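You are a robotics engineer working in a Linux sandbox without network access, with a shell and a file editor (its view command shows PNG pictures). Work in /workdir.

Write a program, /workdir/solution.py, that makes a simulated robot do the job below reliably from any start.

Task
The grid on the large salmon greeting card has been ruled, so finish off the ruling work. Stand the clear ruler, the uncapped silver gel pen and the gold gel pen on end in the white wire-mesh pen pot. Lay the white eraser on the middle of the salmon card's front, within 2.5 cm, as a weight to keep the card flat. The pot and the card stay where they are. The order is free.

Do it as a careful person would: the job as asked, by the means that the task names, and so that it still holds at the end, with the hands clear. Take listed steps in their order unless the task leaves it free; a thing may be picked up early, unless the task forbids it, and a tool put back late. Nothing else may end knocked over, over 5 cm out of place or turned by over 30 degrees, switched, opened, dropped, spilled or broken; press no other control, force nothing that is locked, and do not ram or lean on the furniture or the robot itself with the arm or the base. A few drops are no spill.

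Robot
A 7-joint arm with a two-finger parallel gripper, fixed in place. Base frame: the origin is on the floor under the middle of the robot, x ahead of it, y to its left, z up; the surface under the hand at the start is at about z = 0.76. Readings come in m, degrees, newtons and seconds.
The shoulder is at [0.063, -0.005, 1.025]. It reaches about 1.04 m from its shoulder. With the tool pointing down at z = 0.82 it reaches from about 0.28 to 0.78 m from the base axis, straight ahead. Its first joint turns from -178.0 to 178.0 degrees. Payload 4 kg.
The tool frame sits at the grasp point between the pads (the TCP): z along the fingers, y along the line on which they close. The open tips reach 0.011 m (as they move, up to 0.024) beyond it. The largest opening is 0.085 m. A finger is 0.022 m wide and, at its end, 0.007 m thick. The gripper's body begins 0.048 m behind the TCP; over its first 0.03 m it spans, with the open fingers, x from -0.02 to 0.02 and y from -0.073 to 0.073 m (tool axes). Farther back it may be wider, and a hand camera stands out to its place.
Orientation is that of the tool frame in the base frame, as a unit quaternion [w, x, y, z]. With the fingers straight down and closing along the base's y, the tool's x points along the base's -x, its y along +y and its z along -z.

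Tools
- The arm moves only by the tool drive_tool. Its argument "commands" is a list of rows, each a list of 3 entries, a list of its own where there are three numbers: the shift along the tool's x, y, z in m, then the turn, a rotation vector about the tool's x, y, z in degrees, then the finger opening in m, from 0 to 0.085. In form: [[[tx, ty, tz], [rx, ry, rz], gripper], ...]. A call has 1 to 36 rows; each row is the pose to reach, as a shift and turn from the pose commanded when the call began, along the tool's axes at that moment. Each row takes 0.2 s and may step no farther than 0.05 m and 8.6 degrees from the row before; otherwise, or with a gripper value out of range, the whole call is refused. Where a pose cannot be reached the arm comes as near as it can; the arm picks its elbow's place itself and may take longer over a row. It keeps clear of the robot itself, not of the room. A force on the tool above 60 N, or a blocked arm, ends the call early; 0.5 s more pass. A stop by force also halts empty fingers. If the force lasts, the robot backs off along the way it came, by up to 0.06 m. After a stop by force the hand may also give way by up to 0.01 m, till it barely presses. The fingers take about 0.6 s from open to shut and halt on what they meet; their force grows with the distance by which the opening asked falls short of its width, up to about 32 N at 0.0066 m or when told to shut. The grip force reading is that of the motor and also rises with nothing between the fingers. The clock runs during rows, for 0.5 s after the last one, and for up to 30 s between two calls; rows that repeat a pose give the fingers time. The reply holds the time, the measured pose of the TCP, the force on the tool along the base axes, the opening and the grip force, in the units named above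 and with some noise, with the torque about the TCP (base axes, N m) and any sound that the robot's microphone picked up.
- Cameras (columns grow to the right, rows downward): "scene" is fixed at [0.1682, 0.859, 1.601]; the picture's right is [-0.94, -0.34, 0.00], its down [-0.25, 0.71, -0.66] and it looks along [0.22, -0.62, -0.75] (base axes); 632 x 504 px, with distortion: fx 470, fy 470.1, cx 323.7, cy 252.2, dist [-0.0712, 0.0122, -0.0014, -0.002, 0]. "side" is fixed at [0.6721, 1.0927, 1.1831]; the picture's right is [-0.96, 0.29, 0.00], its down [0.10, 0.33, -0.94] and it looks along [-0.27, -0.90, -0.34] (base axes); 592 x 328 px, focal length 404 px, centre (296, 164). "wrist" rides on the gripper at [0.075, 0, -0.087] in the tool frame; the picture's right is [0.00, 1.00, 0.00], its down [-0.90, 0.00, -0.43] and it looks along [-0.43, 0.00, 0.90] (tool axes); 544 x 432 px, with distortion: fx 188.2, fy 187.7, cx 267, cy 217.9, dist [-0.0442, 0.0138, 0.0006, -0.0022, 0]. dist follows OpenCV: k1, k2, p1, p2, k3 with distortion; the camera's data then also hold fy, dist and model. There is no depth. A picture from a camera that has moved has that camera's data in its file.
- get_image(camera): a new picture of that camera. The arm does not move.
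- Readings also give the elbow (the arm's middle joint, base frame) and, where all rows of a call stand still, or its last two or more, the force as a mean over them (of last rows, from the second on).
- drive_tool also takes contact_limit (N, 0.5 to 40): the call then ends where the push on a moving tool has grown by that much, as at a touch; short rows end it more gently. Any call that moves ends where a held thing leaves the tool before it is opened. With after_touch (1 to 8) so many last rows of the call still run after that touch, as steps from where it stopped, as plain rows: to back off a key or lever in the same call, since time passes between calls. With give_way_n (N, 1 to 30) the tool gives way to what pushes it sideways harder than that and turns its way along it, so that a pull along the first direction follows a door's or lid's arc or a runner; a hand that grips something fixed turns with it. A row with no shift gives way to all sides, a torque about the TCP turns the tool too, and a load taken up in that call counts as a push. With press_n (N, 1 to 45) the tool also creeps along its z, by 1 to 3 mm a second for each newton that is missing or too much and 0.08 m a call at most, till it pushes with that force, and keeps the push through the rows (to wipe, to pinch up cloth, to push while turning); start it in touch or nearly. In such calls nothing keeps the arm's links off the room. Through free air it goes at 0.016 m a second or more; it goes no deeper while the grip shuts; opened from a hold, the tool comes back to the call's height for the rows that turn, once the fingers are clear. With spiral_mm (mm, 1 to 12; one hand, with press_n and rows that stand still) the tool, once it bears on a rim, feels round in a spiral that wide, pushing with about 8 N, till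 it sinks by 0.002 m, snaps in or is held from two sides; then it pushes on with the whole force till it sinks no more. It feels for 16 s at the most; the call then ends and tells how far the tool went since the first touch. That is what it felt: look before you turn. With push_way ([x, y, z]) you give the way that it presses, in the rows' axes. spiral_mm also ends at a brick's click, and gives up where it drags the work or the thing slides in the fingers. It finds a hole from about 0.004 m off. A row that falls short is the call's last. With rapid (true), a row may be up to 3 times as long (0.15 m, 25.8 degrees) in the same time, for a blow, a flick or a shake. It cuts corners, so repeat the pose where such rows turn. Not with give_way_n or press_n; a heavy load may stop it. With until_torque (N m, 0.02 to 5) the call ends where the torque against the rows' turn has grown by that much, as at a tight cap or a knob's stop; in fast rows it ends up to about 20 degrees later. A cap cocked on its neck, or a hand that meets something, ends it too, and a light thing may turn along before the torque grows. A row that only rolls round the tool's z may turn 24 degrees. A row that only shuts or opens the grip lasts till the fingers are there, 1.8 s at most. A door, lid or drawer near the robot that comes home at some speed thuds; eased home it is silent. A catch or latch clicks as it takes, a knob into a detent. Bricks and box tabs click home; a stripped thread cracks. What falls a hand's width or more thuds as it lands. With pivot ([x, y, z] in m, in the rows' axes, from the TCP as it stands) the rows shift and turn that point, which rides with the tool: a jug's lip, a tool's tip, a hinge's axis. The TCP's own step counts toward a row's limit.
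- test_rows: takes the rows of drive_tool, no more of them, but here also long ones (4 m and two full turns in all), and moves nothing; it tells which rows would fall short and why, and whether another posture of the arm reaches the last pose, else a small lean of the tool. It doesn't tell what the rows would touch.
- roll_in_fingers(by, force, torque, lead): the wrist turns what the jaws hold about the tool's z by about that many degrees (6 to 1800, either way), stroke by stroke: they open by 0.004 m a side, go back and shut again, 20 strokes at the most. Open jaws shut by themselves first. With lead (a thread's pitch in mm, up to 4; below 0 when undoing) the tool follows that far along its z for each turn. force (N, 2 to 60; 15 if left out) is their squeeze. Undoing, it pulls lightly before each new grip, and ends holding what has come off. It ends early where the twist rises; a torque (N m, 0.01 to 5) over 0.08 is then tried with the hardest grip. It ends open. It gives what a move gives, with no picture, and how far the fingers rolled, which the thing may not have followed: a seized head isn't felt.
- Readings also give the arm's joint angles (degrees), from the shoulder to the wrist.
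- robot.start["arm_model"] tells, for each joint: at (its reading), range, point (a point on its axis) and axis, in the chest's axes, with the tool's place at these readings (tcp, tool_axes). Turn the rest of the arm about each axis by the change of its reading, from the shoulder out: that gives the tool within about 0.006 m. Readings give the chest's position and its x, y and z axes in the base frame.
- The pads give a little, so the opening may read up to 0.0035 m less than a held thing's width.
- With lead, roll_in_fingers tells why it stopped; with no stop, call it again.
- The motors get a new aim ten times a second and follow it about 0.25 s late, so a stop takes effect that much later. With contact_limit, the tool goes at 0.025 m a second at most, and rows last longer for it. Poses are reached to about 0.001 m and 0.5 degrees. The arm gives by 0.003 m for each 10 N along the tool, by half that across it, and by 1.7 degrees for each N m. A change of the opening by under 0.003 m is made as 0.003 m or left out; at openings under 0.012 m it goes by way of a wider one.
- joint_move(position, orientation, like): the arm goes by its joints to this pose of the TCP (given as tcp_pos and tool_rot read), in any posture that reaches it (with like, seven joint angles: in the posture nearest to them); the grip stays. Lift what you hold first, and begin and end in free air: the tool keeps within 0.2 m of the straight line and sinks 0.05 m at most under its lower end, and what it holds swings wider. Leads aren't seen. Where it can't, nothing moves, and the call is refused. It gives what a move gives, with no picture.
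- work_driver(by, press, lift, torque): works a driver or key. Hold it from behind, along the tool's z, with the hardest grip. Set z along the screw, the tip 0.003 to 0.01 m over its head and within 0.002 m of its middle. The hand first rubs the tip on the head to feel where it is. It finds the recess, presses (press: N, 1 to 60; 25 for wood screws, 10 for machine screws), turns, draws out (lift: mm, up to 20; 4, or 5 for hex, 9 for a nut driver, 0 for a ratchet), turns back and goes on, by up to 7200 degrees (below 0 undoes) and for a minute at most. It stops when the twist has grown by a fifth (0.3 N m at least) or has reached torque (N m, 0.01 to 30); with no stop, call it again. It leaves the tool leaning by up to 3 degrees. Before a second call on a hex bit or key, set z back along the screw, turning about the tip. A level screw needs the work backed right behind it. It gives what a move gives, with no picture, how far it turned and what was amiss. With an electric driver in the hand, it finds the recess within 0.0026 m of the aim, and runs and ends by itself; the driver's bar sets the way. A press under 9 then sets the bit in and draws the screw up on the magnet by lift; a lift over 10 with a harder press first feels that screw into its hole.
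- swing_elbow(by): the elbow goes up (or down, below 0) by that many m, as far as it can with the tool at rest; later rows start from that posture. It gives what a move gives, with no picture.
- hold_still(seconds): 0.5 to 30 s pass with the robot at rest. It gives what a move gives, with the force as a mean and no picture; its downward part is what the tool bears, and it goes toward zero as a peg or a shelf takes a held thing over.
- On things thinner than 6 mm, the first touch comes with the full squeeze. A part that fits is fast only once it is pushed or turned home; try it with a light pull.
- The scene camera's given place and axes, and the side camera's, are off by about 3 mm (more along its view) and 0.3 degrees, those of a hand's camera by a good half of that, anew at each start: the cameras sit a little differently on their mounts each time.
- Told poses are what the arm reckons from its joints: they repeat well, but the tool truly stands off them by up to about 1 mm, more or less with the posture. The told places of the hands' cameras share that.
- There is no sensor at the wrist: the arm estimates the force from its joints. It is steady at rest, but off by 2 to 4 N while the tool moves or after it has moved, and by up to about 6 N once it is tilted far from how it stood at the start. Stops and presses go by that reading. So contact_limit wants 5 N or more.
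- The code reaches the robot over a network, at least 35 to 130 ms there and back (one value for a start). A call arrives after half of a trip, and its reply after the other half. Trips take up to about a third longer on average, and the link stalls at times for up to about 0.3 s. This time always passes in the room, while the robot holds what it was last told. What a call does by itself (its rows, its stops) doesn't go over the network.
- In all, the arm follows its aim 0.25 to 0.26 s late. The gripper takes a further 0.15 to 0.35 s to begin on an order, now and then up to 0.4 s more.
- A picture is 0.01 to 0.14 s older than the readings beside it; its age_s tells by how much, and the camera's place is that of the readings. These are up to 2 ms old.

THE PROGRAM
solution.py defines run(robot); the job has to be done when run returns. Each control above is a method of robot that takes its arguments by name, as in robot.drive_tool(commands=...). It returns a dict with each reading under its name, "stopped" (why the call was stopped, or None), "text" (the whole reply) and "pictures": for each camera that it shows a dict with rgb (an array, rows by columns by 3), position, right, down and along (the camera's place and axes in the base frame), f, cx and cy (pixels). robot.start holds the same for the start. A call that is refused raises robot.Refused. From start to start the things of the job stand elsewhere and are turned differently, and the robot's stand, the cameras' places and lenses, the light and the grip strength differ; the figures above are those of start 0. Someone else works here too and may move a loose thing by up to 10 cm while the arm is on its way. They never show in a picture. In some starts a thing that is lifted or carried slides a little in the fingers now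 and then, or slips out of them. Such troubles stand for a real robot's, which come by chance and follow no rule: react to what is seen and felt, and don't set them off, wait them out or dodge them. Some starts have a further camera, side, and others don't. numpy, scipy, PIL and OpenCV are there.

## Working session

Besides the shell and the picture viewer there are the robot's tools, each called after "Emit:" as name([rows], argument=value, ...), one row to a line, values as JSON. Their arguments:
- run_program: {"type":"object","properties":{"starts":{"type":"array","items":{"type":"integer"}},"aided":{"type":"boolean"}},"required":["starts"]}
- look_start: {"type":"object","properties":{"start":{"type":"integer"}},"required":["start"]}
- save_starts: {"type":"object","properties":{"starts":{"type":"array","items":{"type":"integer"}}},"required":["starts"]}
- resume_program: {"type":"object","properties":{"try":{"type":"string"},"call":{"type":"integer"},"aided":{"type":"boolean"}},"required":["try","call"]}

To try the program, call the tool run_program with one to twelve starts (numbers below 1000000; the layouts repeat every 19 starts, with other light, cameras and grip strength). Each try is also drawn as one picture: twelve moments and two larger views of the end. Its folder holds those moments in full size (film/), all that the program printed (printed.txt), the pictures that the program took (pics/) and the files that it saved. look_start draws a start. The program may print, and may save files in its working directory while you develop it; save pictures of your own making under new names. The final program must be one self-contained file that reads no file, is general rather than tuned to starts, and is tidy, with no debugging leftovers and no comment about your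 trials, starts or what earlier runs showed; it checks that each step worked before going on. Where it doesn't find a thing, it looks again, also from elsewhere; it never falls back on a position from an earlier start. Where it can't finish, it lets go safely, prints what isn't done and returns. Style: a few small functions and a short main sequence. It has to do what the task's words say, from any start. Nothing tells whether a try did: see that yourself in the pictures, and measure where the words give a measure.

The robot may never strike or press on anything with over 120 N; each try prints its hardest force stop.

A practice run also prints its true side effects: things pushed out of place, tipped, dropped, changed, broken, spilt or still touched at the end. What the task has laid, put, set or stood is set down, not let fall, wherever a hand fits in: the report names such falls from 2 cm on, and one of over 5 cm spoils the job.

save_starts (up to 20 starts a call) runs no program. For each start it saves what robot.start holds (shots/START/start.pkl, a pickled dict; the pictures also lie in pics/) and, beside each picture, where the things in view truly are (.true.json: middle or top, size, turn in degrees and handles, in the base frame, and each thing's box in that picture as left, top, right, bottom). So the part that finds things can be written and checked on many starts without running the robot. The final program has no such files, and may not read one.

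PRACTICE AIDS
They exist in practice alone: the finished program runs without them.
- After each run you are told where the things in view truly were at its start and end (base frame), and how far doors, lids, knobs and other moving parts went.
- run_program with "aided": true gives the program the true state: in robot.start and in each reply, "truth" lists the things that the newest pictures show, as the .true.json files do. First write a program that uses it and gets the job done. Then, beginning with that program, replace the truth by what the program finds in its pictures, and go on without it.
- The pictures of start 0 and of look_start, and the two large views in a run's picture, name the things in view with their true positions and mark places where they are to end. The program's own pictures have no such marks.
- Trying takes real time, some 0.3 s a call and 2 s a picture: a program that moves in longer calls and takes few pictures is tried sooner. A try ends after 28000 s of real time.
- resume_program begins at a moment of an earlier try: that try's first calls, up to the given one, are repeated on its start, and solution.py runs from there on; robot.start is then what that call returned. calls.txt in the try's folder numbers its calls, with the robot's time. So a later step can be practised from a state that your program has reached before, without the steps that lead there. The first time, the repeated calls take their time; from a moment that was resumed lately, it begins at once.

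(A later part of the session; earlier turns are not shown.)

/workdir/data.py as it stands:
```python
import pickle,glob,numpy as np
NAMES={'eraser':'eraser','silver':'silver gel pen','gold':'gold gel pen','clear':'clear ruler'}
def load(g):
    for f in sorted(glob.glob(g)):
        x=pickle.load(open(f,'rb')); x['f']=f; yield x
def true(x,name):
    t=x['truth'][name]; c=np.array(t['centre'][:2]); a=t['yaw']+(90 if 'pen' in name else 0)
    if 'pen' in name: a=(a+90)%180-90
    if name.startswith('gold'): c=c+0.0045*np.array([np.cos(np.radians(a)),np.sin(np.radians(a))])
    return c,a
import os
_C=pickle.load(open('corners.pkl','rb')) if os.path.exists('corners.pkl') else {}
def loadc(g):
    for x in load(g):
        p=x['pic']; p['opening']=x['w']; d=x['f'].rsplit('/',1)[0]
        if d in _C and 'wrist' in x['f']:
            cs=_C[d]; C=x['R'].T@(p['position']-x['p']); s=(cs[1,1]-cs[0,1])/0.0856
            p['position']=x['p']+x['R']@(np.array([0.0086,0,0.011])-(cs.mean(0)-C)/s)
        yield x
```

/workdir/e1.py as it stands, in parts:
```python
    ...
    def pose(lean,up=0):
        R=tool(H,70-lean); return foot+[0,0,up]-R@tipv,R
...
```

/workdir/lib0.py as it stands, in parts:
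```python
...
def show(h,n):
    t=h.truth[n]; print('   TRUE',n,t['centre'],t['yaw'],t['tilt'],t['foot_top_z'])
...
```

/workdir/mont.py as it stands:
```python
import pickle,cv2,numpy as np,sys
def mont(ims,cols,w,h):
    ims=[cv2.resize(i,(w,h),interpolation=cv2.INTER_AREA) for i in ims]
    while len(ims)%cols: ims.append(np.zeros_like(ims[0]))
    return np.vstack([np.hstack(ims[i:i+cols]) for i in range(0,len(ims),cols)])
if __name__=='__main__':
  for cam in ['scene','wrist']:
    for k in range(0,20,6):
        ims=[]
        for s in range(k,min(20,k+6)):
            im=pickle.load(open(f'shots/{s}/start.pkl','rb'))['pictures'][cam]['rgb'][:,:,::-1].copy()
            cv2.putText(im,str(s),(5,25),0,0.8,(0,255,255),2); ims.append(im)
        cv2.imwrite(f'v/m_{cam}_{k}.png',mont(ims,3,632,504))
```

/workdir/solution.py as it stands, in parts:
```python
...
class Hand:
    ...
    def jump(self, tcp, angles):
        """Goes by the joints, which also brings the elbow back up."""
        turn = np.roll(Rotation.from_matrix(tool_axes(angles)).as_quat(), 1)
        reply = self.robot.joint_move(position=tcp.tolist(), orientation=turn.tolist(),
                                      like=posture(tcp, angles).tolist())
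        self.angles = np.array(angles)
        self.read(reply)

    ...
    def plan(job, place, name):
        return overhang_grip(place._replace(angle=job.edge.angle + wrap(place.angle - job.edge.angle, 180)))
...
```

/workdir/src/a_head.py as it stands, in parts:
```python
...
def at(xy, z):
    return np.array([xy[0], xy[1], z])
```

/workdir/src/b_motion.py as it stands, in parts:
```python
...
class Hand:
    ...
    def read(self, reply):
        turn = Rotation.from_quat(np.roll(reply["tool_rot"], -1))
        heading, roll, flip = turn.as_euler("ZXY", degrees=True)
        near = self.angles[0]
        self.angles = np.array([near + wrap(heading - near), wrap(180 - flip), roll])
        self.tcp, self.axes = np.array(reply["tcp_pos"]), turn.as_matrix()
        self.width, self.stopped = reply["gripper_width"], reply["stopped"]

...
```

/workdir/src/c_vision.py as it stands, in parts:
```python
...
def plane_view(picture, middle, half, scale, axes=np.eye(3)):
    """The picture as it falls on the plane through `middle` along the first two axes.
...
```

```bash
cd /workdir && cat > t10.py <<'E'
import sys,time
exec(open('src/a_head.py').read()+open('src/b_motion.py').read()+open('src/c_vision.py').read())
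from data import *
from mont import mont
ims=[]
for g in ('runs/012_start[27]/*card_*','runs/013_start[56]/*card_*','runs/013_start[56]/p02*','runs/013_start1[12]/p01*'):
  for x in loadc(g):
    c=np.array(x['truth']['card front']['top'][:2])
    col,seen=plane_view(x['pic'],at(c,0.762),(0.15,0.15),0.001)
    im=np.clip(np.exp(col)-8,0,255).astype(np.uint8)[:,:,::-1].copy(); im[~seen]//=2
    cv2.rectangle(im,(75,75),(225,225),(0,255,0),1); ims.append(im)
    light=col.mean(2); print(np.median(col[130:170,130:170],axis=(0,1))-np.median(col[light>=np.median(light)],axis=0))
cv2.imwrite('v/a.png',mont(ims,4,301,301))
print([ (k,v) for k,v in x['truth'].items() if 'card' in k])
E
python t10.py
```

```text
[-0.16049767 -0.42753267 -0.45711708]
[-0.05581903 -0.28212166 -0.29945946]
[-0.05225325 -0.3041482  -0.32597542]
[-0.0492239 -0.2857399 -0.318223 ]
[-0.03372049 -0.29616642 -0.32179356]
[-0.07460022 -0.31993055 -0.35332823]
[-0.01374197 -0.2700286  -0.29243088]
[-0.0132494  -0.2524662  -0.29101515]
[('card front', {'name': 'card front', 'top': [0.721, 0.35, 0.767], 'size': [0.11, 0.11], 'yaw': -90.0}), ('blue note card', {'name': 'blue note card', 'centre': [0.522, 0.045, 0.76], 'size': [0.074, 0.105, 0.0], 'yaw': -85.0, 'tilt': 0, 'foot_top_z': [0.76, 0.76]}), ('green note card', {'name': 'green note card', 'centre': [0.53, 0.155, 0.76], 'size': [0.074, 0.105, 0.0], 'yaw': -107.0, 'tilt': 0, 'foot_top_z': [0.76, 0.76]})]
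```

View /workdir/v/a.png

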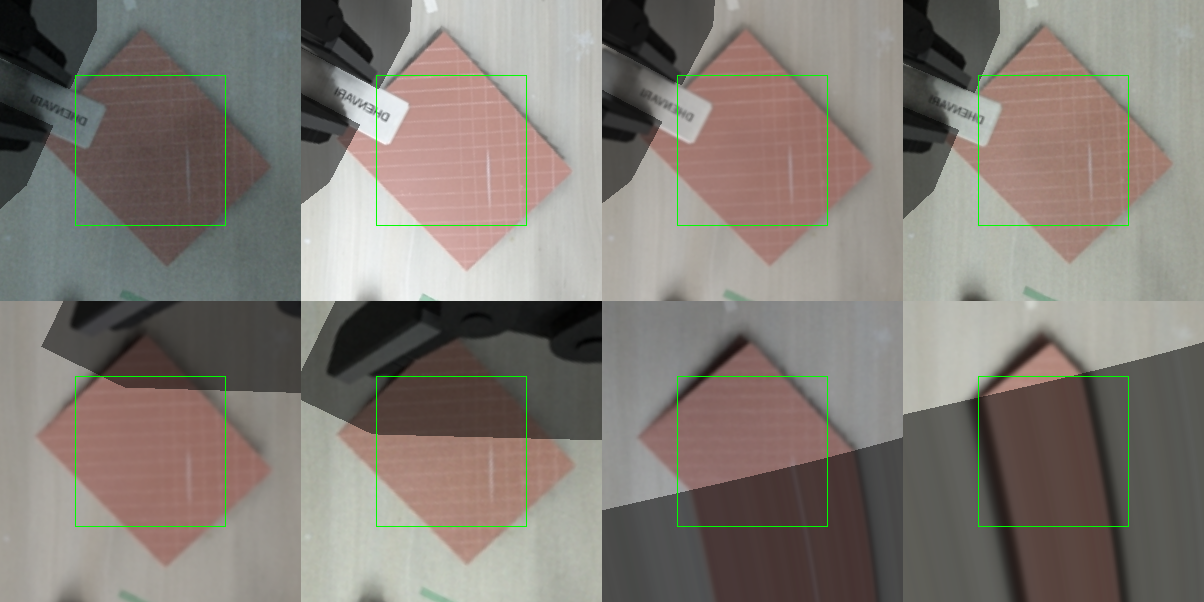

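```bash
cd /workdir && mkdir -p old && cp src/*.py old/ && cat > src/a_head.py <<'E'
"""Lays the eraser on the salmon card and stands both gel pens and the ruler in the pen pot.

Everything is found with the wrist camera. The ruler is too thin to be pinched off the table,
so it is first slid part way over the table's edge.
"""
from collections import namedtuple
from functools import lru_cache

import cv2
import numpy as np
from scipy.spatial.transform import Rotation

ERASER, SILVER, GOLD, RULER = "eraser", "silver gel pen", "gold gel pen", "clear ruler"
POT, CARD, EDGE = "pen pot", "salmon card", "table's edge"

# Heights above the floor and sizes, in m.
TABLE, CARD_TOP, POT_FLOOR, POT_RIM, PEN_TOPS, RULER_TOP = 0.760, 0.765, 0.764, 0.858, 0.9, 0.98
POT_RADIUS, CARD_SIDES = 0.040, (0.14, 0.185)
LENGTH = {ERASER: 0.062, SILVER: 0.141, GOLD: 0.150, RULER: 0.210}
WIDTH = {ERASER: 0.022, SILVER: 0.009, GOLD: 0.012, RULER: 0.032}
FACE = {ERASER: 0.012, SILVER: 0.0045, GOLD: 0.005, RULER: 0.001}

# The arm, and the hand in the tool frame.
SHOULDER, UPPER_ARM, FOREARM, WRIST_TO_TCP = np.array([0.06, 0.0, 1.025]), 0.421, 0.314, 0.31
OPEN, OPEN_TIP = 0.085, np.array([0.0086, 0.0428, 0.011])
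SHUT_TIP, HOLE_CORNER = 0.0235, np.array([-0.011, 0, 0.0185])
# Balls (x, y, z, radius) that enclose the fingers, their links, the cameras and the wrist.
HAND_BALLS = np.array(
    [(0, side * y, z, r) for side in (-1, 1)
     for y, z, r in ((0.02, 0.008, 0.016), (0.035, -0.02, 0.018), (0.05, -0.06, 0.022))]
    + [(0.075, 0, -0.097, 0.03), (-0.055, 0, -0.11, 0.03)]
    + [(0, 0, z, 0.046) for z in (-0.09, -0.13, -0.18, -0.24)])

Place = namedtuple("Place", "xy angle")


class Setback(Exception):
    """A step did not work out and has to be begun again."""


def wrap(angle, period=360):
    return (angle + period / 2) % period - period / 2


def direction(angle):
    return np.array([np.cos(np.radians(angle)), np.sin(np.radians(angle))])


def bearing(vector):
    return np.degrees(np.arctan2(vector[1], vector[0]))


def distance(a, b):
    return np.linalg.norm(a - b, axis=-1)


def at(xy, z):
    return np.array([xy[0], xy[1], z])


def turned(axis, angle):
    return Rotation.from_euler(axis, angle, degrees=True).as_matrix()


E
cat > src/b_motion.py <<'E'
# ---------------------------------------------------------------- moving

def tool_axes(angles):
    """Tool axes for (heading, pitch, roll). The camera sits opposite the heading; at pitch 0 the
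    fingers point down, at 90 along the heading; roll turns the hand about the heading."""
    heading, pitch, roll = angles
    return turned("ZXY", [heading, roll, 180 - pitch])


def outward(xy):
    return bearing(xy[:2] - SHOULDER[:2])


def in_range(heading, xy):
    """The heading, give or take whole turns, that the last joint can reach above xy."""
    middle = outward(xy) - 180
    return middle + wrap(heading - middle)


def posture(tcp, angles):
    """Joint angles that reach a pose with the elbow up."""
    axes = tool_axes(angles)
    wrist = tcp - WRIST_TO_TCP * axes[:, 2] - SHOULDER
    reach = np.linalg.norm(wrist)
    bend = np.arccos(np.clip((reach**2 - UPPER_ARM**2 - FOREARM**2) / (2 * UPPER_ARM * FOREARM), -1, 1))
    lean = np.arccos(wrist[2] / reach) - np.arctan2(FOREARM * np.sin(bend), UPPER_ARM + FOREARM * np.cos(bend))
    swing, lean, bend = bearing(wrist), np.degrees(lean), np.degrees(bend)
    twist, flex, spin = Rotation.from_matrix(turned("ZY", [swing, lean + bend]).T @ axes).as_euler("ZYZ", degrees=True)
    spin = 180 + angles[0] - swing + wrap(swing - angles[0] - spin)
    return np.array([swing, lean, 0, bend, -twist, flex, spin])


def joint_room(tcp, angles):
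    """Degrees left to the nearest joint limit in a pose; the first joint stays clear of the mast."""
    q = posture(tcp, angles)
    return min(105 - q[0], 145 - q[3], q[3] - 10, 170 - abs(q[4]), 117 - q[5], 170 - abs(q[6]))


class Hand:
    """The robot's hand, moved in the base frame."""

    def __init__(self, robot):
        self.robot, self.opening, self.angles = robot, OPEN, np.zeros(3)
        self.camera_error = np.zeros(3)
        self.read(robot.start)

    def read(self, reply):
        turn = Rotation.from_quat(np.roll(reply["tool_rot"], -1))
        heading, roll, flip = turn.as_euler("ZXY", degrees=True)
        near = self.angles[0]
        self.angles = np.array([near + wrap(heading - near), wrap(180 - flip), roll])
        self.tcp, self.axes = np.array(reply["tcp_pos"]), turn.as_matrix()
        self.width, self.stopped = reply["gripper_width"], reply["stopped"]

    def point(self, offset):
        return self.tcp + self.axes @ offset

    def row(self, pose, offset):
        axes = tool_axes(pose[3:])
        shift = self.axes.T @ (pose[:3] - axes @ offset - self.tcp)
        turn = Rotation.from_matrix(self.axes.T @ axes).as_rotvec(degrees=True)
        return [shift.tolist(), turn.tolist(), self.opening]

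    def move(self, target, angles=None, offset=np.zeros(3), step=0.04, turn=7, **options):
        """Takes the tool point `offset` straight to `target` while the angles change evenly."""
        first = np.r_[self.point(offset), self.angles]
        last = np.r_[target, self.angles if angles is None else angles]
        swept = np.abs(last - first)[3:].sum()
        length = distance(last[:3], first[:3]) + np.radians(swept) * np.linalg.norm(offset)
        count = int(np.ceil(max(length / step, swept / turn, 1)))
        poses = np.linspace(first, last, count + 1)[1:]
        for part in np.array_split(poses, int(np.ceil(max(count / 34, swept / 150)))):
            self.read(self.robot.drive_tool(commands=[self.row(pose, offset) for pose in part], **options))
            if self.stopped:
                if "contact_limit" in options:
                    return
                raise Setback(f"the move was {self.stopped}")
            if distance(self.point(offset), part[-1, :3]) > 0.01:
                raise Setback("the arm fell short of a pose")

    def lift(self, by, **options):
        self.move(self.tcp + [0, 0, by], **options)

    def rise(self, z):
        """Goes straight up; once above the pot's rim the fingers come to point nearly down."""
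        heading, pitch, _ = self.angles
        if self.tcp[2] < 0.87:
            self.move(at(self.tcp, 0.88), step=0.025)
        if self.tcp[2] < z - 0.005:
            self.move(at(self.tcp, z), (heading, max(pitch, -10), 0))
        if pitch > 0:
            self.move(self.tcp, (heading, -10, 0))

    def touch_down(self, depth):
        """Sinks until something is felt; tells whether that happened within `depth`."""
        self.lift(-depth, step=0.003, contact_limit=5)
        return bool(self.stopped)

    def grip(self, *openings):
        self.opening = openings[-1]
        rows = [[[0, 0, 0], [0, 0, 0], opening] for opening in openings for _ in range(3)]
        self.read(self.robot.drive_tool(commands=rows))

    def holds(self, name):
        return self.opening == 0 and abs(self.width - WIDTH[name]) < 0.005

    def jump(self, tcp, angles):
        """Goes by the joints, which also brings the elbow back up."""
        turn = np.roll(Rotation.from_matrix(tool_axes(angles)).as_quat(), 1)
        reply = self.robot.joint_move(position=tcp.tolist(), orientation=turn.tolist(),
                                      like=posture(tcp, angles).tolist())
        self.angles = np.array(angles)
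        self.read(reply)

    def look(self):
        """A picture of the wrist camera, together with the state of the hand."""
        picture = self.robot.get_image(camera="wrist")["pictures"]["wrist"]
        return dict(picture, position=picture["position"] + self.axes @ self.camera_error,
                    tcp=self.tcp, axes=self.axes, opening=self.width)


E
cat > src/c_vision.py <<'E'
# ---------------------------------------------------------------- seeing

# How things look from above, as bars: from, to, half width in mm, and colour relative to the table's.
YELLOW = (1.1, 0.9, 0.5)
LOOKS = {
    ERASER: [(-39, 39, 19, 0.92), (-35, 35, 15, 0.8), (-31, 31, 11, 1.15)],
    SILVER: [(-72, 68, 9.5, 0.92), (-70, 60, 7.5, 0.8), (-62, 53, 3.8, 1.1), (-40, 53, 2, 1.35),
             (-70.5, -65, 4.5, 0.5), (53, 64, 3, 0.65), (64, 70.5, 1.2, 0.45)],
    GOLD: [(-75, 75, 9.5, 0.92), (-73, 73, 7.5, 0.8), (-65, -43, 3.8, 1.05), (-42, 48, 2.2, (1.25, 1.1, 0.7)),
           (48, 66, 5, 0.75), (-75, -67, 4.5, YELLOW), (66, 75, 5, YELLOW)],
    RULER: [(-105, 105, 16, (1.06, 1.1, 1.2))],
}
RULER_HOLES = (-38, 0, 38)
# Lightness, yellowness and redness from red, green and blue.
TINTS = np.float32([(1 / 3, 1 / 3, 1 / 3), (0, 1, -1), (1, -1.3, 0.3)]).T
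WEIGHTS = {ERASER: (1, 1, 1, 1, 2), SILVER: (1, 1, 1, 2, 2), GOLD: (1, 1, 1, 2, 3), RULER: (1, 1, 0.3, 1, 0.5)}
# The score from which a fit counts as found.
FOUND = {ERASER: 0.5, SILVER: 0.5, GOLD: 0.47, RULER: 0.5, POT: 0.3, CARD: 0.7, EDGE: 0.25}


def best_fit(fits):
    return max(fits, key=lambda fit: fit[0], default=(0, None))


def grid(middle, size, scale):
    return middle + scale * (np.indices((size, size))[::-1].transpose(1, 2, 0) - size // 2)


def plane_view(picture, middle, half, scale, axes=np.eye(3)):
    """The picture as it falls on the plane through `middle` along the first two axes.
    Returns the logarithm of its colours and a mask of the places that the hand does not hide."""
    columns, rows = (np.arange(-round(h / scale), round(h / scale) + 1) * scale for h in half)
    rays = middle - picture["position"] + columns[None, :, None] * axes[:, 0] + rows[:, None, None] * axes[:, 1]
    depth = np.maximum(rays @ picture["along"], 1e-3)
    x, y = (np.clip(rays @ picture[axis] / depth, -2, 2) for axis in ("right", "down"))
    k1, k2, p1, p2, k3 = picture.get("dist", np.zeros(5))
    r2 = x * x + y * y
    radial = 1 + r2 * (k1 + r2 * (k2 + r2 * k3))
    u = picture["cx"] + picture["f"] * (x * radial + 2 * p1 * x * y + p2 * (r2 + 2 * x * x))
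    v = picture["cy"] + picture.get("fy", picture["f"]) * (y * radial + p1 * (r2 + 2 * y * y) + 2 * p2 * x * y)
    height, width = picture["rgb"].shape[:2]
    beside = np.abs(x) - picture["opening"] / 0.29
    hand = (y > 0.6) | ((beside > 0) & (y > 0.06 + np.maximum(0.45 * (beside - 0.25), 0)))
    seen = (u > 1) & (u < width - 2) & (v > 1) & (v < height - 2) & ~hand
    colours = cv2.remap(np.float32(picture["rgb"]), np.float32(u), np.float32(v), cv2.INTER_LINEAR,
                        borderMode=cv2.BORDER_REPLICATE)
    return np.log(colours + 8), seen


def camera_error(pictures):
    """How far the camera sits from its told place, judged by where the open fingertips show."""
    picture = dict(pictures[0], rgb=np.max([picture["rgb"] for picture in pictures], axis=0))
    tcp, axes, scale = picture["tcp"], picture["axes"], 0.00025
    y, x = np.mgrid[-8:9, -40:41]
    corner = ((x < 0) & (abs(y) < 5)) * -np.sign(y) / 40 + ((y > 0) & (abs(x) < 5)) * np.sign(x) / 8
    tips = []
    for mirror in np.array([(1, 1, 1), (1, -1, 1)]):
        colours, _ = plane_view(picture, tcp + axes @ (OPEN_TIP * mirror), (0.018, 0.01), scale, axes * mirror)
        match = cv2.matchTemplate(np.exp(colours.mean(axis=2)), np.float32(corner), cv2.TM_CCORR)
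        tips.append((OPEN_TIP + at(grid(0, len(match), scale).reshape(-1, 2)[match.argmax()], 0)) * mirror)
    told = axes.T @ (picture["position"] - tcp)
    shrink = 2 * OPEN_TIP[1] / distance(*tips)
    return OPEN_TIP * (1, 0, 1) - shrink * (np.mean(tips, axis=0) - told) - told


def features(colours, seen, scale):
    """Edge direction (two layers), and lightness, yellowness and redness against the surroundings."""
    blurred = cv2.GaussianBlur(colours, (0, 0), max(0.0007 / scale, 0.7))
    tints = (blurred - np.median(blurred, axis=(0, 1))) @ TINTS
    dx, dy = (cv2.Sobel(tints[..., :2], -1, *order, scale=1 / 8) for order in ((1, 0), (0, 1)))
    energy = (dx * dx + dy * dy).sum(axis=2)
    energy += max(3 * np.median(energy[seen]) if seen.any() else 0, (6 * scale) ** 2)
    edges = np.dstack([(dx * dx - dy * dy).sum(axis=2), (2 * dx * dy).sum(axis=2)]) / energy[..., None]
    coarse = np.uint8(np.clip(tints * 100 + 128, 0, 255))
    contrast = tints - (cv2.medianBlur(coarse, int(0.04 / scale) * 2 + 1) - 127.5) / 100
    return np.float32(np.dstack([edges, 0.7 * np.tanh(contrast / (0.2, 0.12, 0.25))]) * seen[..., None])


@lru_cache(maxsize=None)
def pattern(name, scale, angle):
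    """The features of a drawing of the thing, and the window within which they count."""
    points = grid(0, 6 * round((LENGTH[name] / 2 + 0.02) / scale) + 3, scale / 3 * 1000)
    along, across = points @ direction(angle), np.abs(points @ direction(angle + 90))
    drawing = np.ones(along.shape + (3,), np.float32)
    for first, last, half, colour in LOOKS[name]:
        drawing[(along > first) & (along < last) & (across < half)] = colour
    for hole in RULER_HOLES * (name == RULER):
        drawing[np.hypot((along - hole) / 15, across / 5.5) < 1] = 1
    drawing = cv2.GaussianBlur(np.log(drawing), (0, 0), 1.5)[1::3, 1::3]
    window = ((np.abs(along) < LENGTH[name] * 500 + 12) & (across < WIDTH[name] * 500 + 7))[1::3, 1::3]
    rows, columns = (slice(index.min(), index.max() + 1) for index in np.nonzero(window))
    layers = features(drawing, window, scale)[rows, columns] * np.float32(WEIGHTS[name])
    return layers / np.linalg.norm(layers), np.float32(window[rows, columns])


def likeness(layers, template, window):
    """Normalised correlation of the template with the layers around each of their points."""
    overlap = sum(cv2.filter2D(layer, -1, part, borderType=cv2.BORDER_CONSTANT)
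                  for layer, part in zip(cv2.split(layers), cv2.split(template)))
    energy = cv2.filter2D((layers**2).sum(axis=2), -1, window, borderType=cv2.BORDER_CONSTANT)
    return overlap / np.sqrt(np.maximum(energy, 0) + 0.03 * window.sum())


def scan(picture, name, middle, reach, angles, scale):
    """For each point around `middle`: how well the thing fits there, and at which angle."""
    half = reach + LENGTH[name] / 2 + 0.015
    colours, seen = plane_view(picture, at(middle, TABLE + FACE[name]), (half, half), scale)
    layers = features(colours, seen, scale) * np.float32(WEIGHTS[name])
    scores = np.array([likeness(layers, *pattern(name, scale, angle % 360)) for angle in angles])
    points = grid(middle, len(seen), scale)
    near = distance(points, middle) <= reach
    return scores.max(axis=0)[near], points[near], np.array(angles)[scores.argmax(axis=0)][near]


def close_fit(picture, name, place):
    """The score and place of the best fit close to a guess, whichever way round the thing lies."""
    flips = (0, 180) if name in (SILVER, GOLD) else (0,)
    angles = [round(place.angle) + flip + turn for flip in flips for turn in range(-4, 5)]
    scores, points, turns = scan(picture, name, place.xy, 0.012, angles, 0.001)
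    return scores.max(), Place(points[scores.argmax()], turns[scores.argmax()])


def thing_fit(picture, name, middle, reach, allowed):
    """The score and place of the best fit of a lying thing among the allowed points."""
    scores, points, turns = scan(picture, name, middle, reach, range(0, 180, 4), 0.002)
    scores[~allowed(points)] = 0
    fits = []
    while len(fits) < 3 and scores.max() > 0:
        best = scores.argmax()
        fits.append(close_fit(picture, name, Place(points[best], turns[best])))
        scores[distance(points, points[best]) < 0.015] = 0
    return best_fit(fits)


def ring_scores(picture, middle, reach, z):
    """For each point around `middle`: how much of a light ring of the pot's size lies around it."""
    scale, size = 0.002, 2 * round(reach / 0.002) + 1
    colours, seen = plane_view(picture, at(middle, z), (reach + 0.05, reach + 0.05), scale)
    light = np.where(seen, cv2.GaussianBlur(colours.mean(axis=2), (0, 0), 0.5), np.float32("nan"))
    ridges = []
    for angle in range(0, 360, 8):
        inner, ring, outer = (cv2.getRectSubPix(light, (size, size), len(light) // 2 + r / scale * direction(angle))
                              for r in POT_RADIUS + np.array([-0.004, 0, 0.004]))
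        ridges += [np.tanh((ring - side) / 0.05) for side in (inner, outer)]
    return np.nan_to_num(ridges).mean(axis=0), grid(middle, size, scale)


def pot_fit(picture, middle, reach):
    """The score and place of the pot, from the rings of its rim and its base."""
    (rim, points), (base, _) = (ring_scores(picture, middle, reach, z) for z in (POT_RIM, POT_FLOOR))
    scores = 0.75 * rim + 0.25 * base
    return scores.max(), Place(points.reshape(-1, 2)[scores.argmax()], 0)


def card_fit(picture, middle, reach):
    """The share of the card that shows as one salmon patch, and the middle of that patch."""
    scale = 0.002
    colours, seen = plane_view(picture, at(middle, CARD_TOP), (reach + 0.12, reach + 0.12), scale)
    light = colours.mean(axis=2) * seen
    table = np.median(colours[light >= np.percentile(light, 75)], axis=0)
    red, green, blue = cv2.split(cv2.GaussianBlur(colours, (0, 0), 1) - table)
    salmon = seen & (red - green > 0.15) & (green - blue > -0.03) & (red > -0.5)
    salmon = cv2.morphologyEx(np.uint8(salmon), cv2.MORPH_OPEN, np.ones((5, 5)))
    fits = []
    for outline in cv2.findContours(salmon, cv2.RETR_EXTERNAL, cv2.CHAIN_APPROX_SIMPLE)[0]:
        centre, sides, angle = cv2.minAreaRect(outline)
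        if (np.sort(sides) * scale < np.add(CARD_SIDES, 0.025)).all():
            xy = middle + (np.array(centre) - len(salmon) // 2) * scale
            fits.append((cv2.contourArea(outline) * scale**2 / np.prod(CARD_SIDES), Place(xy, angle)))
    return best_fit(fits)


def edge_fit(picture, middle, reach):
    """How clearly the table's near edge shows, and a point on it with the inward direction."""
    fits = []
    for angle in range(-10, 11):
        colours, seen = plane_view(picture, at(middle, TABLE), (reach, 0.12), 0.001, turned("Z", angle))
        green = colours[..., 1]
        step = (np.tanh(green[:, 4:] - green[:, :-4]) * seen[:, 4:] * seen[:, :-4]).mean(axis=0)
        fits.append((step.max(), Place(middle + (step.argmax() - len(step) // 2) * 0.001 * direction(angle), angle)))
    return best_fit(fits)


def marks(pictures, hold, tilt, first, last):
    """The marks across a held thing that all the pictures agree on, if it were at this tilt."""
    slopes = []
    for picture in pictures:
        axes = picture["axes"] @ turned("Y", -tilt)
        middle = picture["tcp"] + picture["axes"] @ hold.pinch + axes[:, 0] * (first + last) / 2
        colours, _ = plane_view(picture, middle, ((last - first) / 2, WIDTH[hold.name] / 4 + 0.0005), 0.001, axes)
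        slopes.append(cv2.Sobel(cv2.GaussianBlur(colours, (0, 0), 0.8) @ TINTS, -1, 1, 0, scale=1 / 8))
    agreed = np.maximum(np.min(slopes, axis=0), 0) + np.minimum(np.max(slopes, axis=0), 0)
    return np.float32(np.tanh(agreed / (0.03, 0.02, 0.04)))


def hold_fit(pictures, hold):
    """The score and the hold that fit best, judged against the picture taken as the thing was gripped."""
    picture, tilt, length = hold.gripped
    end = round(length / 0.002) * 0.002 + 0.004
    template = marks([picture], hold, tilt, 0.012, end)
    fits = []
    for pivot in range(-15, 45):
        scores = cv2.matchTemplate(marks(pictures, hold, tilt + pivot, 0, end + 0.012), template, cv2.TM_CCORR_NORMED)
        slide = scores.argmax() * 0.001 - 0.012
        fits.append((scores.max(), hold._replace(tilt=tilt + pivot, length=length + slide)))
    return best_fit(fits)


E
cat > src/d_steps.py <<'E'
# ---------------------------------------------------------------- finding

LOOKOUTS = np.array([(0.42, -0.02), (0.45, 0.28), (0.35, 0.52), (0.58, 0.3)])


class Job:
    """What is known of the table: where things were last seen, and what is in the hand and the pot."""

    def __init__(self, robot):
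        self.hand, self.places, self.standing, self.hold = Hand(robot), {}, [], None

    @property
    def pot(self):
        return self.places[POT].xy

    @property
    def pot_top(self):
        return RULER_TOP if RULER in self.standing else PEN_TOPS if self.standing else POT_RIM

    @property
    def travel(self):
        """The height at which the fingers pass over everything."""
        return max(self.pot_top, PEN_TOPS) + 0.045

    def look_down(self, xy):
        """A picture from high above, with xy ahead of the fingers."""
        hand, way, z = self.hand, outward(xy), max(self.travel + 0.035, 1.02)
        radius = np.clip(distance(xy, SHOULDER[:2]), 0.36, 0.52)
        hand.rise(z)
        if 0 < hand.opening < OPEN:
            hand.grip(OPEN)
        hand.jump(at(SHOULDER[:2] + radius * direction(way) + 0.15 * direction(way - 90), z), (way - 100, -25, 0))
        return hand.look()

    def may_lie(self, points):
        """Which points are on the table within easy reach, and not in the pot."""
        edge = self.places[EDGE]
        return (((points - edge.xy) @ direction(edge.angle) > 0) & (distance(points, SHOULDER[:2]) < 0.8)
                & (distance(points, self.pot) > POT_RADIUS))

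    def fit(self, picture, name, middle, reach):
        if name in LENGTH:
            return thing_fit(picture, name, middle, reach, self.may_lie)
        return {POT: pot_fit, CARD: card_fit, EDGE: edge_fit}[name](picture, middle, reach)

    def spot(self, picture, name, reach=0.12):
        """Tells whether a thing shows near its last place, and notes where."""
        score, place = self.fit(picture, name, self.places[name].xy, reach)
        if score >= FOUND[name]:
            self.places[name] = place
        return score >= FOUND[name]

    def survey(self, names):
        """Looks over the whole table and notes the likeliest place of each of the things."""
        pictures = [self.look_down(xy) for xy in LOOKOUTS]
        if not self.places:
            self.hand.camera_error += camera_error(pictures)
        for name in names:
            fits = [self.fit(picture, name, xy, 0.3) for picture, xy in zip(pictures, LOOKOUTS)]
            self.places[name] = best_fit(fits)[1] or Place(LOOKOUTS[1], 0)

    def find(self, name):
        """Looks down at a thing's last place, then over the whole table, then from one side."""
        for attempt, aside in enumerate([0, 0, 0.08]):
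            if attempt == 1:
                self.survey([name])
            xy = self.places[name].xy
            if self.spot(self.look_down(xy + aside * direction(outward(xy) - 90)), name):
                return self.places[name]
        raise Setback(f"the {name} was not found")

    def find_close(self, name):
        """The place of the thing that the hand is over."""
        picture = self.hand.look()
        score, place = close_fit(picture, name, self.places[name])
        if score > FOUND[name] + 0.05 and distance(place.xy, self.places[name].xy) < 0.006:
            self.places[name] = place
        elif not self.spot(picture, name):
            self.find(name)
        return self.places[name]


# ---------------------------------------------------------------- taking things up

Grip = namedtuple("Grip", "tcp angles")
OVERHANG = 0.062


class Hold(namedtuple("Hold", "name pinch tilt length gripped origin")):
    """A thing in the fingers: from the tool point `pinch` its foot is `length` away, `tilt` off the tool's x."""

    def point(self, above_foot=0.0):
        return self.pinch + (self.length - above_foot) * turned("Y", -self.tilt)[:, 0]


def pot_room(job, grip):
    """Gap between the hand in a pose and the pot with what leans out of it."""
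    balls = grip.tcp + HAND_BALLS[:, :3] @ tool_axes(grip.angles).T
    apart, z = distance(balls[:, :2], job.pot), balls[:, 2]
    drums = [(POT_RADIUS, TABLE, POT_RIM)] + bool(job.standing) * [(0.06, POT_RIM, job.pot_top)]
    gaps = [np.hypot(np.maximum(apart - radius, 0), z - np.clip(z, low, high)) for radius, low, high in drums]
    return np.min(gaps - HAND_BALLS[:, 3])


def ease(job, grip):
    """1 where the joints and the hand have room to spare in a pose, 0 or less where they have none."""
    return min(1, joint_room(*grip) / 12, pot_room(job, grip) / 0.015)


def easiest(job, grips):
    """The first of the grips that has room enough on the way up, or else the one that has most."""
    eases = [min(ease(job, Grip(tcp + [0, 0, up], angles)) for up in (0, 0.03, 0.06, 0.1)) for tcp, angles in grips]
    if max(eases) <= 0:
        raise Setback("no grip is within reach")
    return grips[int(np.argmax(eases))]


def table_grip(place, reach, pitch):
    """Pose with the fingertips on the table astride a thing, `reach` along it from its middle."""
    xy = place.xy + reach * direction(place.angle)
    angles = np.array([in_range(place.angle + 180 * (reach < 0), xy), pitch, 0])
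    low_corner = direction(-pitch) @ (SHUT_TIP, 0.011)
    return Grip(at(xy - 0.02 * tool_axes(angles)[:2, 2], TABLE + low_corner), angles)


def eraser_grip(job, name, place):
    return easiest(job, [table_grip(Place(place.xy, place.angle + turn), 0, pitch)
                         for pitch in (-25, -35) for turn in (0, 180)])


def pen_grip(job, name, place):
    """Near the writing end where there is room, so that the pen comes to stand on its back end."""
    front, back = LENGTH[name] / 2 - 0.022, 0.014 - LENGTH[name] / 2
    return easiest(job, [table_grip(place, reach, pitch) for reach in (front, back) for pitch in (-12, -25, -35)])


def overhang_grip(job, name, place):
    """Pose with the fingers astride the end of the ruler that juts over the table's edge."""
    edge = job.places[EDGE]
    heading = edge.angle + wrap(place.angle - edge.angle, 180) + 180
    if overhang(job) < OVERHANG - 0.008:
        raise Setback("the ruler does not jut out far enough")
    angles = np.array([in_range(heading, place.xy), -20, 0])
    pinch = at(place.xy + 0.072 * direction(heading), TABLE + FACE[RULER])
    return Grip(pinch - 0.01 * tool_axes(angles)[:, 2], angles)


def overhang(job):
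    """How far the ruler juts straight out over the table's edge."""
    ruler, edge = job.places[RULER], job.places[EDGE]
    askew = abs(wrap(ruler.angle - edge.angle, 180)) > 8
    return 0 if askew else LENGTH[RULER] / 2 - (ruler.xy - edge.xy) @ direction(edge.angle)


def approach(job, name, plan, opening, back=0.0):
    """Brings the open hand just over a thing, and follows it until the picture agrees."""
    hand, place = job.hand, job.places[name]
    for _ in range(6):
        grip = plan(job, name, place)
        over = grip.tcp + at(back * direction(grip.angles[0]), 0.03)
        if hand.opening != opening:
            hand.grip(opening)
        if distance(over, hand.tcp) > 0.025 or np.abs(grip.angles - hand.angles).max() > 15:
            hand.rise(job.travel)
            hand.move(at(over, job.travel), grip.angles)
        hand.move(over, grip.angles, step=0.025)
        last, place = place, job.find_close(name)
        grip = plan(job, name, place)
        if distance(place.xy, last.xy) < 0.005 and np.abs(grip.angles - hand.angles).max() < 5 and hand.opening == opening:
            return grip
    raise Setback(f"the {name} could not be fixed in the picture")


def close_on(job, name):
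    """Shuts the fingers and notes how the thing lies in them."""
    hand = job.hand
    hand.grip(WIDTH[name] + 0.006, 0.0)
    back = direction(hand.angles[0] + 180)
    expected = hand.tcp[:2] + ((job.places[name].xy - hand.tcp[:2]) @ back) * back
    picture = hand.look()
    score, place = close_fit(picture, name, Place(expected, hand.angles[0]))
    if not hand.holds(name) or score < FOUND[name] - 0.1 or distance(place.xy, expected) > 0.01:
        raise Setback(f"the {name} is not in the fingers as planned")
    tilt = -hand.angles[1]
    axis = turned("Y", -tilt)[:, 0]
    middle = hand.axes.T @ (at(place.xy, TABLE + FACE[name]) - hand.tcp) * (1, 0, 1)
    reach = middle[0] / axis[0]
    length = reach + LENGTH[name] / 2
    job.hold = Hold(name, middle - reach * axis, tilt, length, (picture, tilt, length), Grip(hand.tcp, hand.angles))


def pick_up(job, name, plan):
    hand = job.hand
    job.find(name)
    grip = approach(job, name, plan, WIDTH[name] + 0.024)
    hand.move(grip.tcp + [0, 0, 0.017], grip.angles, step=0.01)
    hand.touch_down(0.022)
    hand.lift(0.0012)
    close_on(job, name)
    hand.move(at(hand.tcp, job.travel), step=0.025)


def check_held(job):
    if not job.hand.holds(job.hold.name):
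        raise Setback(f"the {job.hold.name} has slipped out")


def let_go(job):
    """Opens the fingers a little and takes them up out of the way."""
    name, job.hold = job.hold.name, None
    job.hand.grip(WIDTH[name] + 0.008, WIDTH[name] + 0.02)
    job.hand.lift(0.04, step=0.01)


def recover(job):
    """Lays what is still in the fingers back where it was taken up, and frees the hand."""
    hand = job.hand
    if job.hold and hand.holds(job.hold.name):
        tcp, angles = job.hold.origin
        hand.rise(job.travel + 0.1 * (hand.angles[1] > 0) + 0.03)
        hand.move(at(tcp, hand.tcp[2]), angles)
        hand.move(tcp + [0, 0, 0.08])
        hand.touch_down(0.083)
        let_go(job)
    job.hold = None
    hand.grip(min(hand.width + 0.015, OPEN))
    hand.rise(job.travel)


# ---------------------------------------------------------------- the eraser

def lay_eraser(job):
    hand = job.hand
    card = job.find(CARD).xy
    pick_up(job, ERASER, eraser_grip)
    middle = job.hold.point(LENGTH[ERASER] / 2)
    angles = (outward(card) - 180, hand.angles[1], 0)
    before = at(card - 0.12 * direction(outward(card)), job.travel - 0.025)
    hand.move(before, angles, middle)
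    card = job.places[CARD].xy if job.spot(hand.look(), CARD) else job.find(CARD).xy
    hand.move(at(card, 0.85), angles, middle, step=0.025)
    hand.move(at(card, CARD_TOP + 0.035), angles, middle, step=0.025)
    check_held(job)
    if not hand.touch_down(0.04):
        raise Setback("the card was not felt")
    hand.lift(0.001)
    let_go(job)
    hand.move(before, angles, middle, step=0.025)
    picture = hand.look()
    job.spot(picture, CARD)
    score, place = job.fit(picture, ERASER, card, 0.1)
    if score < FOUND[ERASER] - 0.1 or distance(place.xy, job.places[CARD].xy) > 0.018:
        raise Setback("the eraser is not on the middle of the card")


# ---------------------------------------------------------------- standing things in the pot

# Where a foot is set down, in m ahead and to the left of the pot's middle, and the lean (pitch, roll)
# given before letting go. The pens cross each other and leave the far side free for the ruler.
FIRST_PEN = [((-0.002, 0.013), (0, 12)), ((-0.002, 0.013), (0, 12)), ((0, 0), (0, 12))]
SECOND_PEN = [((-0.015, -0.013), (0, -12)), ((-0.015, 0.01), (0, 12)), ((0.012, -0.012), (0, -12))]
RULER_SLOTS = [((0.02, 0), (-6, 0)), ((0.023, 0), (-6, 0)), ((0.012, 0), (-6, 0))]


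def pot_heading(pot):
    """The heading from which the arm has most room to work over the pot."""
    return max(outward(pot) + np.arange(-110, -50, 5),
               key=lambda heading: min(joint_room(at(pot, z), (heading, 75, 0)) for z in (0.88, 1.07)))


def measure_hold(job):
    """Nods the hand, so that only the held thing stays put in the pictures, and sees how it has slid."""
    hand, tcp, angles = job.hand, job.hand.tcp, job.hand.angles
    for _ in range(2):
        pictures = [hand.look()]
        for nod in ((2, -3, 0), (-2, -6, 0)) if angles[1] > 0 else ((2, 3, 0), (-2, 6, 0)):
            hand.move(tcp + [0, 0, abs(nod[1]) * 0.003], angles + nod)
            pictures.append(hand.look())
        check_held(job)
        score, hold = hold_fit(pictures, job.hold)
        if score > 0.3:
            job.hold = hold
            return pictures[0]
        hand.move(tcp, angles)
    raise Setback(f"the {job.hold.name} could not be made out in the fingers")


def seat(job, xy, heading):
    """Lowers the held thing upright at xy; tells whether its foot came to rest on the pot's floor."""
    hand, above = job.hand, max(job.pot_top, PEN_TOPS) + 0.015
    for _ in range(4):
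        foot = job.hold.point()
        hand.move(at(xy, above), (heading, min(90 - job.hold.tilt, 82), 0), foot)
        measure_hold(job)
        if distance(job.hold.point(), foot) < 0.01:
            break
    foot = job.hold.point()
    hand.move(at(xy, above), (heading, min(90 - job.hold.tilt, 82), 0), foot)
    felt = hand.touch_down(above - POT_FLOOR + 0.012)
    check_held(job)
    if felt and hand.point(foot)[2] < POT_FLOOR + 0.012:
        return True
    hand.move(at(xy, above), offset=foot, step=0.02)
    return False


def stand_in_pot(job, slots):
    hand, name = job.hand, job.hold.name
    heading = pot_heading(job.pot)
    ahead, left = direction(heading), direction(heading + 90)
    hand.move(at(job.pot + 0.02 * ahead + 0.085 * left, job.travel), (heading, -job.hold.tilt, 0))
    if not job.spot(measure_hold(job), POT):
        job.find(POT)
    for spot, lean in slots:
        if seat(job, job.pot + spot[0] * ahead + spot[1] * left, heading):
            break
    else:
        raise Setback(f"the {name} did not reach the pot's floor")
    foot = job.hold.point()
    hand.move(hand.point(foot) + [0, 0, 0.002], hand.angles + (0, *lean), foot, turn=3)
    check_held(job)
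    job.hold = None
    hand.grip(WIDTH[name] + 0.016)
    hand.move(hand.tcp + 0.045 * hand.axes @ turned("Y", -90 + hand.angles[1] - lean[0])[:, 0] * -1, step=0.01)
    job.standing.append(name)
    hand.move(at(hand.tcp - 0.03 * at(ahead, 0), 1.06))
    picture = job.look_down(job.pot)
    job.spot(picture, POT, 0.06)
    score, place = job.fit(picture, name, job.pot, 0.3)
    if score > FOUND[name] + 0.03:
        job.standing.remove(name)
        job.places[name] = place
        raise Setback(f"the {name} is lying on the table")


def stand_pen(job, name):
    pick_up(job, name, pen_grip)
    stand_in_pot(job, SECOND_PEN if job.standing else FIRST_PEN)


# ---------------------------------------------------------------- the ruler

def hole_grip(xy, heading):
    """Pose with a corner of each finger in one of the ruler's outer holes."""
    angles = np.array([heading, -35, 0])
    return Grip(at(xy, TABLE) - tool_axes(angles) @ HOLE_CORNER, angles)


def slide_ease(job, way):
    """How much room the arm, the hand and the ruler have along a way of (x, y, heading) rows."""
    eases = []
    for x, y, heading in np.vstack([np.linspace(a, b, 9) for a, b in zip(way, way[1:])]):
        xy, along = np.array([x, y]), direction(heading + 90)
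        nearest = xy + along * np.clip((job.pot - xy) @ along, -LENGTH[RULER] / 2, LENGTH[RULER] / 2)
        gap = distance(nearest, job.pot) - POT_RADIUS - WIDTH[RULER] / 2
        eases += [ease(job, hole_grip(xy, heading)), gap / 0.02]
    return min(eases)


def slide_way(job, place):
    """The shortest roomy way that leaves the ruler jutting straight out over the table's edge."""
    edge = job.places[EDGE]
    inward, side = direction(edge.angle), direction(edge.angle + 90)
    ways = []
    for offset in np.arange(0.38, 0.6, 0.04):
        goal = edge.xy + (LENGTH[RULER] / 2 - OVERHANG) * inward + (offset - edge.xy @ side) * side
        for first in (in_range(place.angle + turn, place.xy) for turn in (90, -90)):
            for last in (in_range(edge.angle + turn, goal) for turn in (90, -90)):
                start, end = np.r_[place.xy, first], np.r_[goal, last]
                for moved, swung in ((0.5, 0.5), (0.7, 0.2), (0.3, 0.8), (1, 0), (0, 1)):
                    cost = distance(goal, place.xy) + abs(last - first) / 400 + abs(moved - swung) / 50
                    ways.append((cost, [start, start + (end - start) * [moved, moved, swung], end]))
    fits = []
    for _, way in sorted(ways, key=lambda entry: entry[0]):
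        fits.append((slide_ease(job, way), way))
        if fits[-1][0] >= 1:
            break
    room, way = best_fit(fits)
    if room <= 0:
        raise Setback("there is no room to slide the ruler")
    return way


def slide_ruler(job):
    """Pinches the ruler through its holes and slides it until one end juts over the table's edge."""
    hand = job.hand
    grip = approach(job, RULER, lambda job, _, place: hole_grip(place.xy, slide_way(job, place)[0][2]), 0.064, 0.03)
    way = slide_way(job, job.places[RULER])
    hand.move(grip.tcp + [0, 0, 0.01], grip.angles, step=0.015)
    hand.touch_down(0.018)
    hand.grip(0.052, 0.042)
    if hand.width < 0.045:
        raise Setback("the fingers missed the ruler's holes")
    hand.lift(0.0025)
    z = hand.point(HOLE_CORNER)[2]
    for x, y, heading in way[1:]:
        hand.move([x, y, z], (heading, -35, 0), HOLE_CORNER, step=0.01, turn=5)
    job.places[RULER] = Place(way[-1][:2], job.places[EDGE].angle)
    hand.grip(0.06)
    hand.lift(0.04, step=0.02)


def stand_ruler(job):
    hand = job.hand
    job.find(RULER)
    slide_ruler(job)
    picture = job.look_down(job.places[RULER].xy)
    if not (job.spot(picture, RULER) and job.spot(picture, EDGE)):
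        raise Setback("the ruler was not seen at the table's edge")
    grip = approach(job, RULER, overhang_grip, 0.05)
    hand.move(grip.tcp, grip.angles, step=0.004, contact_limit=6)
    if distance(hand.tcp, grip.tcp) > 0.004:
        raise Setback("the fingers did not get astride the ruler")
    close_on(job, RULER)
    hand.lift(0.015, step=0.01)
    hand.move(at(hand.tcp, job.travel), step=0.025)
    stand_in_pot(job, RULER_SLOTS)


# ---------------------------------------------------------------- the job

def get_bearings(job):
    job.survey([EDGE, POT, CARD, *LENGTH])
    job.find(POT)


def attempt(job, step, *arguments, tries=5):
    """Runs a step until it works; tells whether it did."""
    for _ in range(tries):
        try:
            step(job, *arguments)
            return True
        except (Setback, job.hand.robot.Refused) as trouble:
            print(f"Setback: {trouble}.")
        try:
            recover(job)
        except (Setback, job.hand.robot.Refused) as trouble:
            print(f"Setback while freeing the hand: {trouble}.")
    return False


def run(robot):
    job = Job(robot)
    if not attempt(job, get_bearings, tries=2):
        print("Not done: nothing was moved, as the pen pot was not found.")
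        return
    done = {ERASER: attempt(job, lay_eraser)}
    for pen in sorted((SILVER, GOLD), key=lambda pen: distance(job.places[pen].xy, job.pot)):
        done[pen] = attempt(job, stand_pen, pen)
    done[RULER] = attempt(job, stand_ruler, tries=6)
    left = [name for name in done if not done[name]]
    print(f"Not done: the {', the '.join(left)} could not be put in place." if left else "Done.")
E
cat > src/z_debug.py <<'E'


# ---- development wrapper: records pictures, truth (if given) and fits
import pickle, sys, traceback
np.set_printoptions(suppress=True, precision=4, linewidth=200)
_run=run
def run(robot):
    F=open('log.txt','w'); S=dict(n=0,truth={},seen=[],t=0,hand=None)
    def log(*a): print(*a,file=F,flush=True)
    def tr(r):
        t=r.get('truth') or []
        if isinstance(t,dict): t=t.get('things',t)
        for x in t: S['truth'][x['name']]=x
        return [x['name'] for x in t]
    tr(robot.start)
    class R:
        def __getattr__(_,k):
            f=getattr(robot,k)
            if k not in('drive_tool','joint_move','get_image'): return f
            def g(**kw):
                r=f(**kw)
                if k=='get_image': S['seen']=tr(r); return r
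                S['t']=r['t']
                log('     ',k,len(kw.get('commands',[])),r['t'],r['tcp_pos'],r['joint angles'],r['ft_force'],r['gripper_width'],r['grasp_force'],(r['stopped'] or '')[:200],r.get('sound','')); return r
            return g
    look=Hand.look
    def look2(h):
        p=look(h); S['n']+=1; S['hand']=h
        st=[f.name for f in traceback.extract_stack()[:-1] if f.name not in('run','attempt','<listcomp>','<lambda>')][-2:]
        p['n']=S['n']
        pickle.dump(dict(pic=p,p=h.tcp,R=h.axes,angles=h.angles,truth=dict(S['truth']),seen=S['seen'],w=h.width,err=h.camera_error.copy()),open(f"p{S['n']:03d}_{'-'.join(st)}.pkl",'wb'))
        return p
    Hand.look=look2
    def true(name):
        t=S['truth'].get({CARD:'card front'}.get(name,name))
        if not t: return None
        c=np.array((t.get('centre') or t['top'])[:2]); a=t['yaw']+(90 if name in(SILVER,GOLD) else 0)
        return c
    fit=Job.fit
    def fit2(j,p,name,middle,reach):
        s,pl=fit(j,p,name,middle,reach); c=true(name)
        log('fit',p['n'],name,'reach',reach,'%.2f'%s,pl and pl.xy,pl and pl.angle,'err',None if c is None or pl is None else ((pl.xy-c)*1000).round()); return s,pl
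    Job.fit=fit2
    G=globals(); cf=close_fit; hf=hold_fit
    def cf2(p,name,place):
        s,pl=cf(p,name,place); who=sys._getframe(1).f_code.co_name; c=true(name)
        if who!='thing_fit': log(who,p['n'],name,'%.2f'%s,pl.xy,pl.angle,'moved',((pl.xy-place.xy)*1000).round(),'err',None if c is None else ((pl.xy-c)*1000).round())
        return s,pl
    def hf2(ps,hold):
        s,h=hf(ps,hold); t=S['truth'].get(hold.name); e=None
        if t and robot.start.get('truth'):
            m=ps[-1]['axes'].T@(np.array(t['centre'])-ps[-1]['tcp']); e=((h.point(LENGTH[h.name]/2+0.0045*(h.name==GOLD))-m)*1000).round()
        log('hold',ps[0]['n'],h.name,'%.2f'%s,'pivot %.0f slide %.0f'%(h.tilt-h.gripped[1],(h.length-h.gripped[2])*1000),'err',e)
        pickle.dump(hold._asdict()|dict(origin=None),open(f"h{ps[0]['n']:03d}.pkl",'wb'))
        return s,h
    G['close_fit']=cf2; G['hold_fit']=hf2
    td=Hand.touch_down
    def td2(h,d):
        z=h.tcp[2]; r=td(h,d); log('touch',sys._getframe(1).f_code.co_name,r,'left %.1f'%((d-(z-h.tcp[2]))*1000)); return r
    Hand.touch_down=td2
    rec=recover
    def rec2(j):
        log('SETBACK'); p=robot.get_image(camera='scene')['pictures']['scene']; cv2.imwrite(f"setback{S['n']:03d}.png",p['rgb'][:,:,::-1]); rec(j)
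    G['recover']=rec2
    _run(robot)
    print('t',S['t'],'pictures',S['n'])
E
cat > mk.sh <<'E'
#!/bin/bash
cd /workdir
if [ "$1" = final ]; then cat src/a_head.py src/b_motion.py src/c_vision.py src/d_steps.py > solution.py
else cat src/a_head.py src/b_motion.py src/c_vision.py src/d_steps.py src/z_debug.py > solution.py; fi
python -m py_compile solution.py
E
chmod +x mk.sh; ./mk.sh; python -m pyflakes solution.py 2>&1 | head
```

```text
python3.13: No module named pyflakes
```

```bash
cd /workdir && python - <<'E'
s=open('src/d_steps.py').read()
def rep(a,b):
    global s
    assert s.count(a)==1,(s.count(a),a); s=s.replace(a,b)
rep('''    def spot(self, picture, name, reach=0.12):
        """Tells whether a thing shows near its last place, and notes where."""
        score, place = self.fit(picture, name, self.places[name].xy, reach)''','''    def spot(self, picture, name, near=None):
        """Tells whether a thing shows near its last place, or near another thing, and notes where."""
        score, place = self.fit(picture, name, self.places[near or name].xy, 0.12)''')
rep('''    hand.move(hand.tcp + 0.045 * hand.axes @ turned("Y", -90 + hand.angles[1] - lean[0])[:, 0] * -1, step=0.01)
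    job.standing.append(name)
    hand.move(at(hand.tcp - 0.03 * at(ahead, 0), 1.06))
    picture = job.look_down(job.pot)
    job.spot(picture, POT, 0.06)''','''    hand.lift(0.05, step=0.01)
    job.standing.append(name)
    picture = job.look_down(job.pot)
    job.spot(picture, POT)''')
rep('''        for nod in ((2, -3, 0), (-2, -6, 0)) if angles[1] > 0 else ((2, 3, 0), (-2, 6, 0)):
            hand.move(tcp + [0, 0, abs(nod[1]) * 0.003], angles + nod)''','''        for nod in ((2, -3, 0), (-2, -6, 0)):
            hand.move(tcp, angles + nod)''')
rep('''        tcp, angles = job.hold.origin
        hand.rise(job.travel + 0.1 * (hand.angles[1] > 0) + 0.03)
        hand.move(at(tcp, hand.tcp[2]), angles)
        hand.move(tcp + [0, 0, 0.08])
        hand.touch_down(0.083)''','''        tcp, (heading, _, _) = job.hold.origin
        hand.rise(hand.tcp[2] + max(job.travel - 0.03 - hand.point(job.hold.point())[2], 0))
        hand.move(at(tcp, hand.tcp[2]), (heading, -min(job.hold.tilt, 40), 0))
        hand.move(tcp + [0, 0, 0.08])
        hand.touch_down(0.083)''')
rep('''    edge = job.places[EDGE]
    heading = edge.angle + wrap(place.angle - edge.angle, 180) + 180
    if overhang(job) < OVERHANG - 0.008:
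        raise Setback("the ruler does not jut out far enough")
    angles = np.array([in_range(heading, place.xy), -20, 0])
    pinch = at(place.xy + 0.072 * direction(heading), TABLE + FACE[RULER])
    return Grip(pinch - 0.01 * tool_axes(angles)[:, 2], angles)


def overhang(job):
    """How far the ruler juts straight out over the table's edge."""
    ruler, edge = job.places[RULER], job.places[EDGE]
    askew = abs(wrap(ruler.angle - edge.angle, 180)) > 8
    return 0 if askew else LENGTH[RULER] / 2 - (ruler.xy - edge.xy) @ direction(edge.angle)
''','''    edge = job.places[EDGE]
    askew = wrap(place.angle - edge.angle, 180)
    if abs(askew) > 8 or LENGTH[name] / 2 - (place.xy - edge.xy) @ direction(edge.angle) < OVERHANG - 0.008:
        raise Setback(f"the {name} does not jut out far enough")
    angles = np.array([in_range(edge.angle + askew + 180, place.xy), -20, 0])
    pinch = at(place.xy + 0.072 * direction(angles[0]), TABLE + FACE[name])
    return Grip(pinch - 0.01 * tool_axes(angles)[:, 2], angles)
''')
rep("job.spot(picture, RULER) and job.spot(picture, EDGE))","job.spot(picture, RULER) and job.spot(picture, EDGE, near=RULER))")
open('src/d_steps.py','w').write(s)
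s=open('src/z_debug.py').read()
open('src/z_debug.py','w').write(s)
E
./mk.sh
cat > br.py <<'E'
import sys,re
# compact view of a run's log
for d in sys.argv[1:]:
    print('==',d)
    for l in open(d+'/log.txt'):
        if l.startswith(' '):
            if 'stopped' in l and 'changed by as much' not in l: print(l.rstrip()[:260])
            continue
        if 'reach 0.3' in l and ' fit' not in l and int(l.split()[1])<=4: continue
        print(l.rstrip())
    print(open(d+'/printed.txt').read())
E
```

```text
(no output)
```

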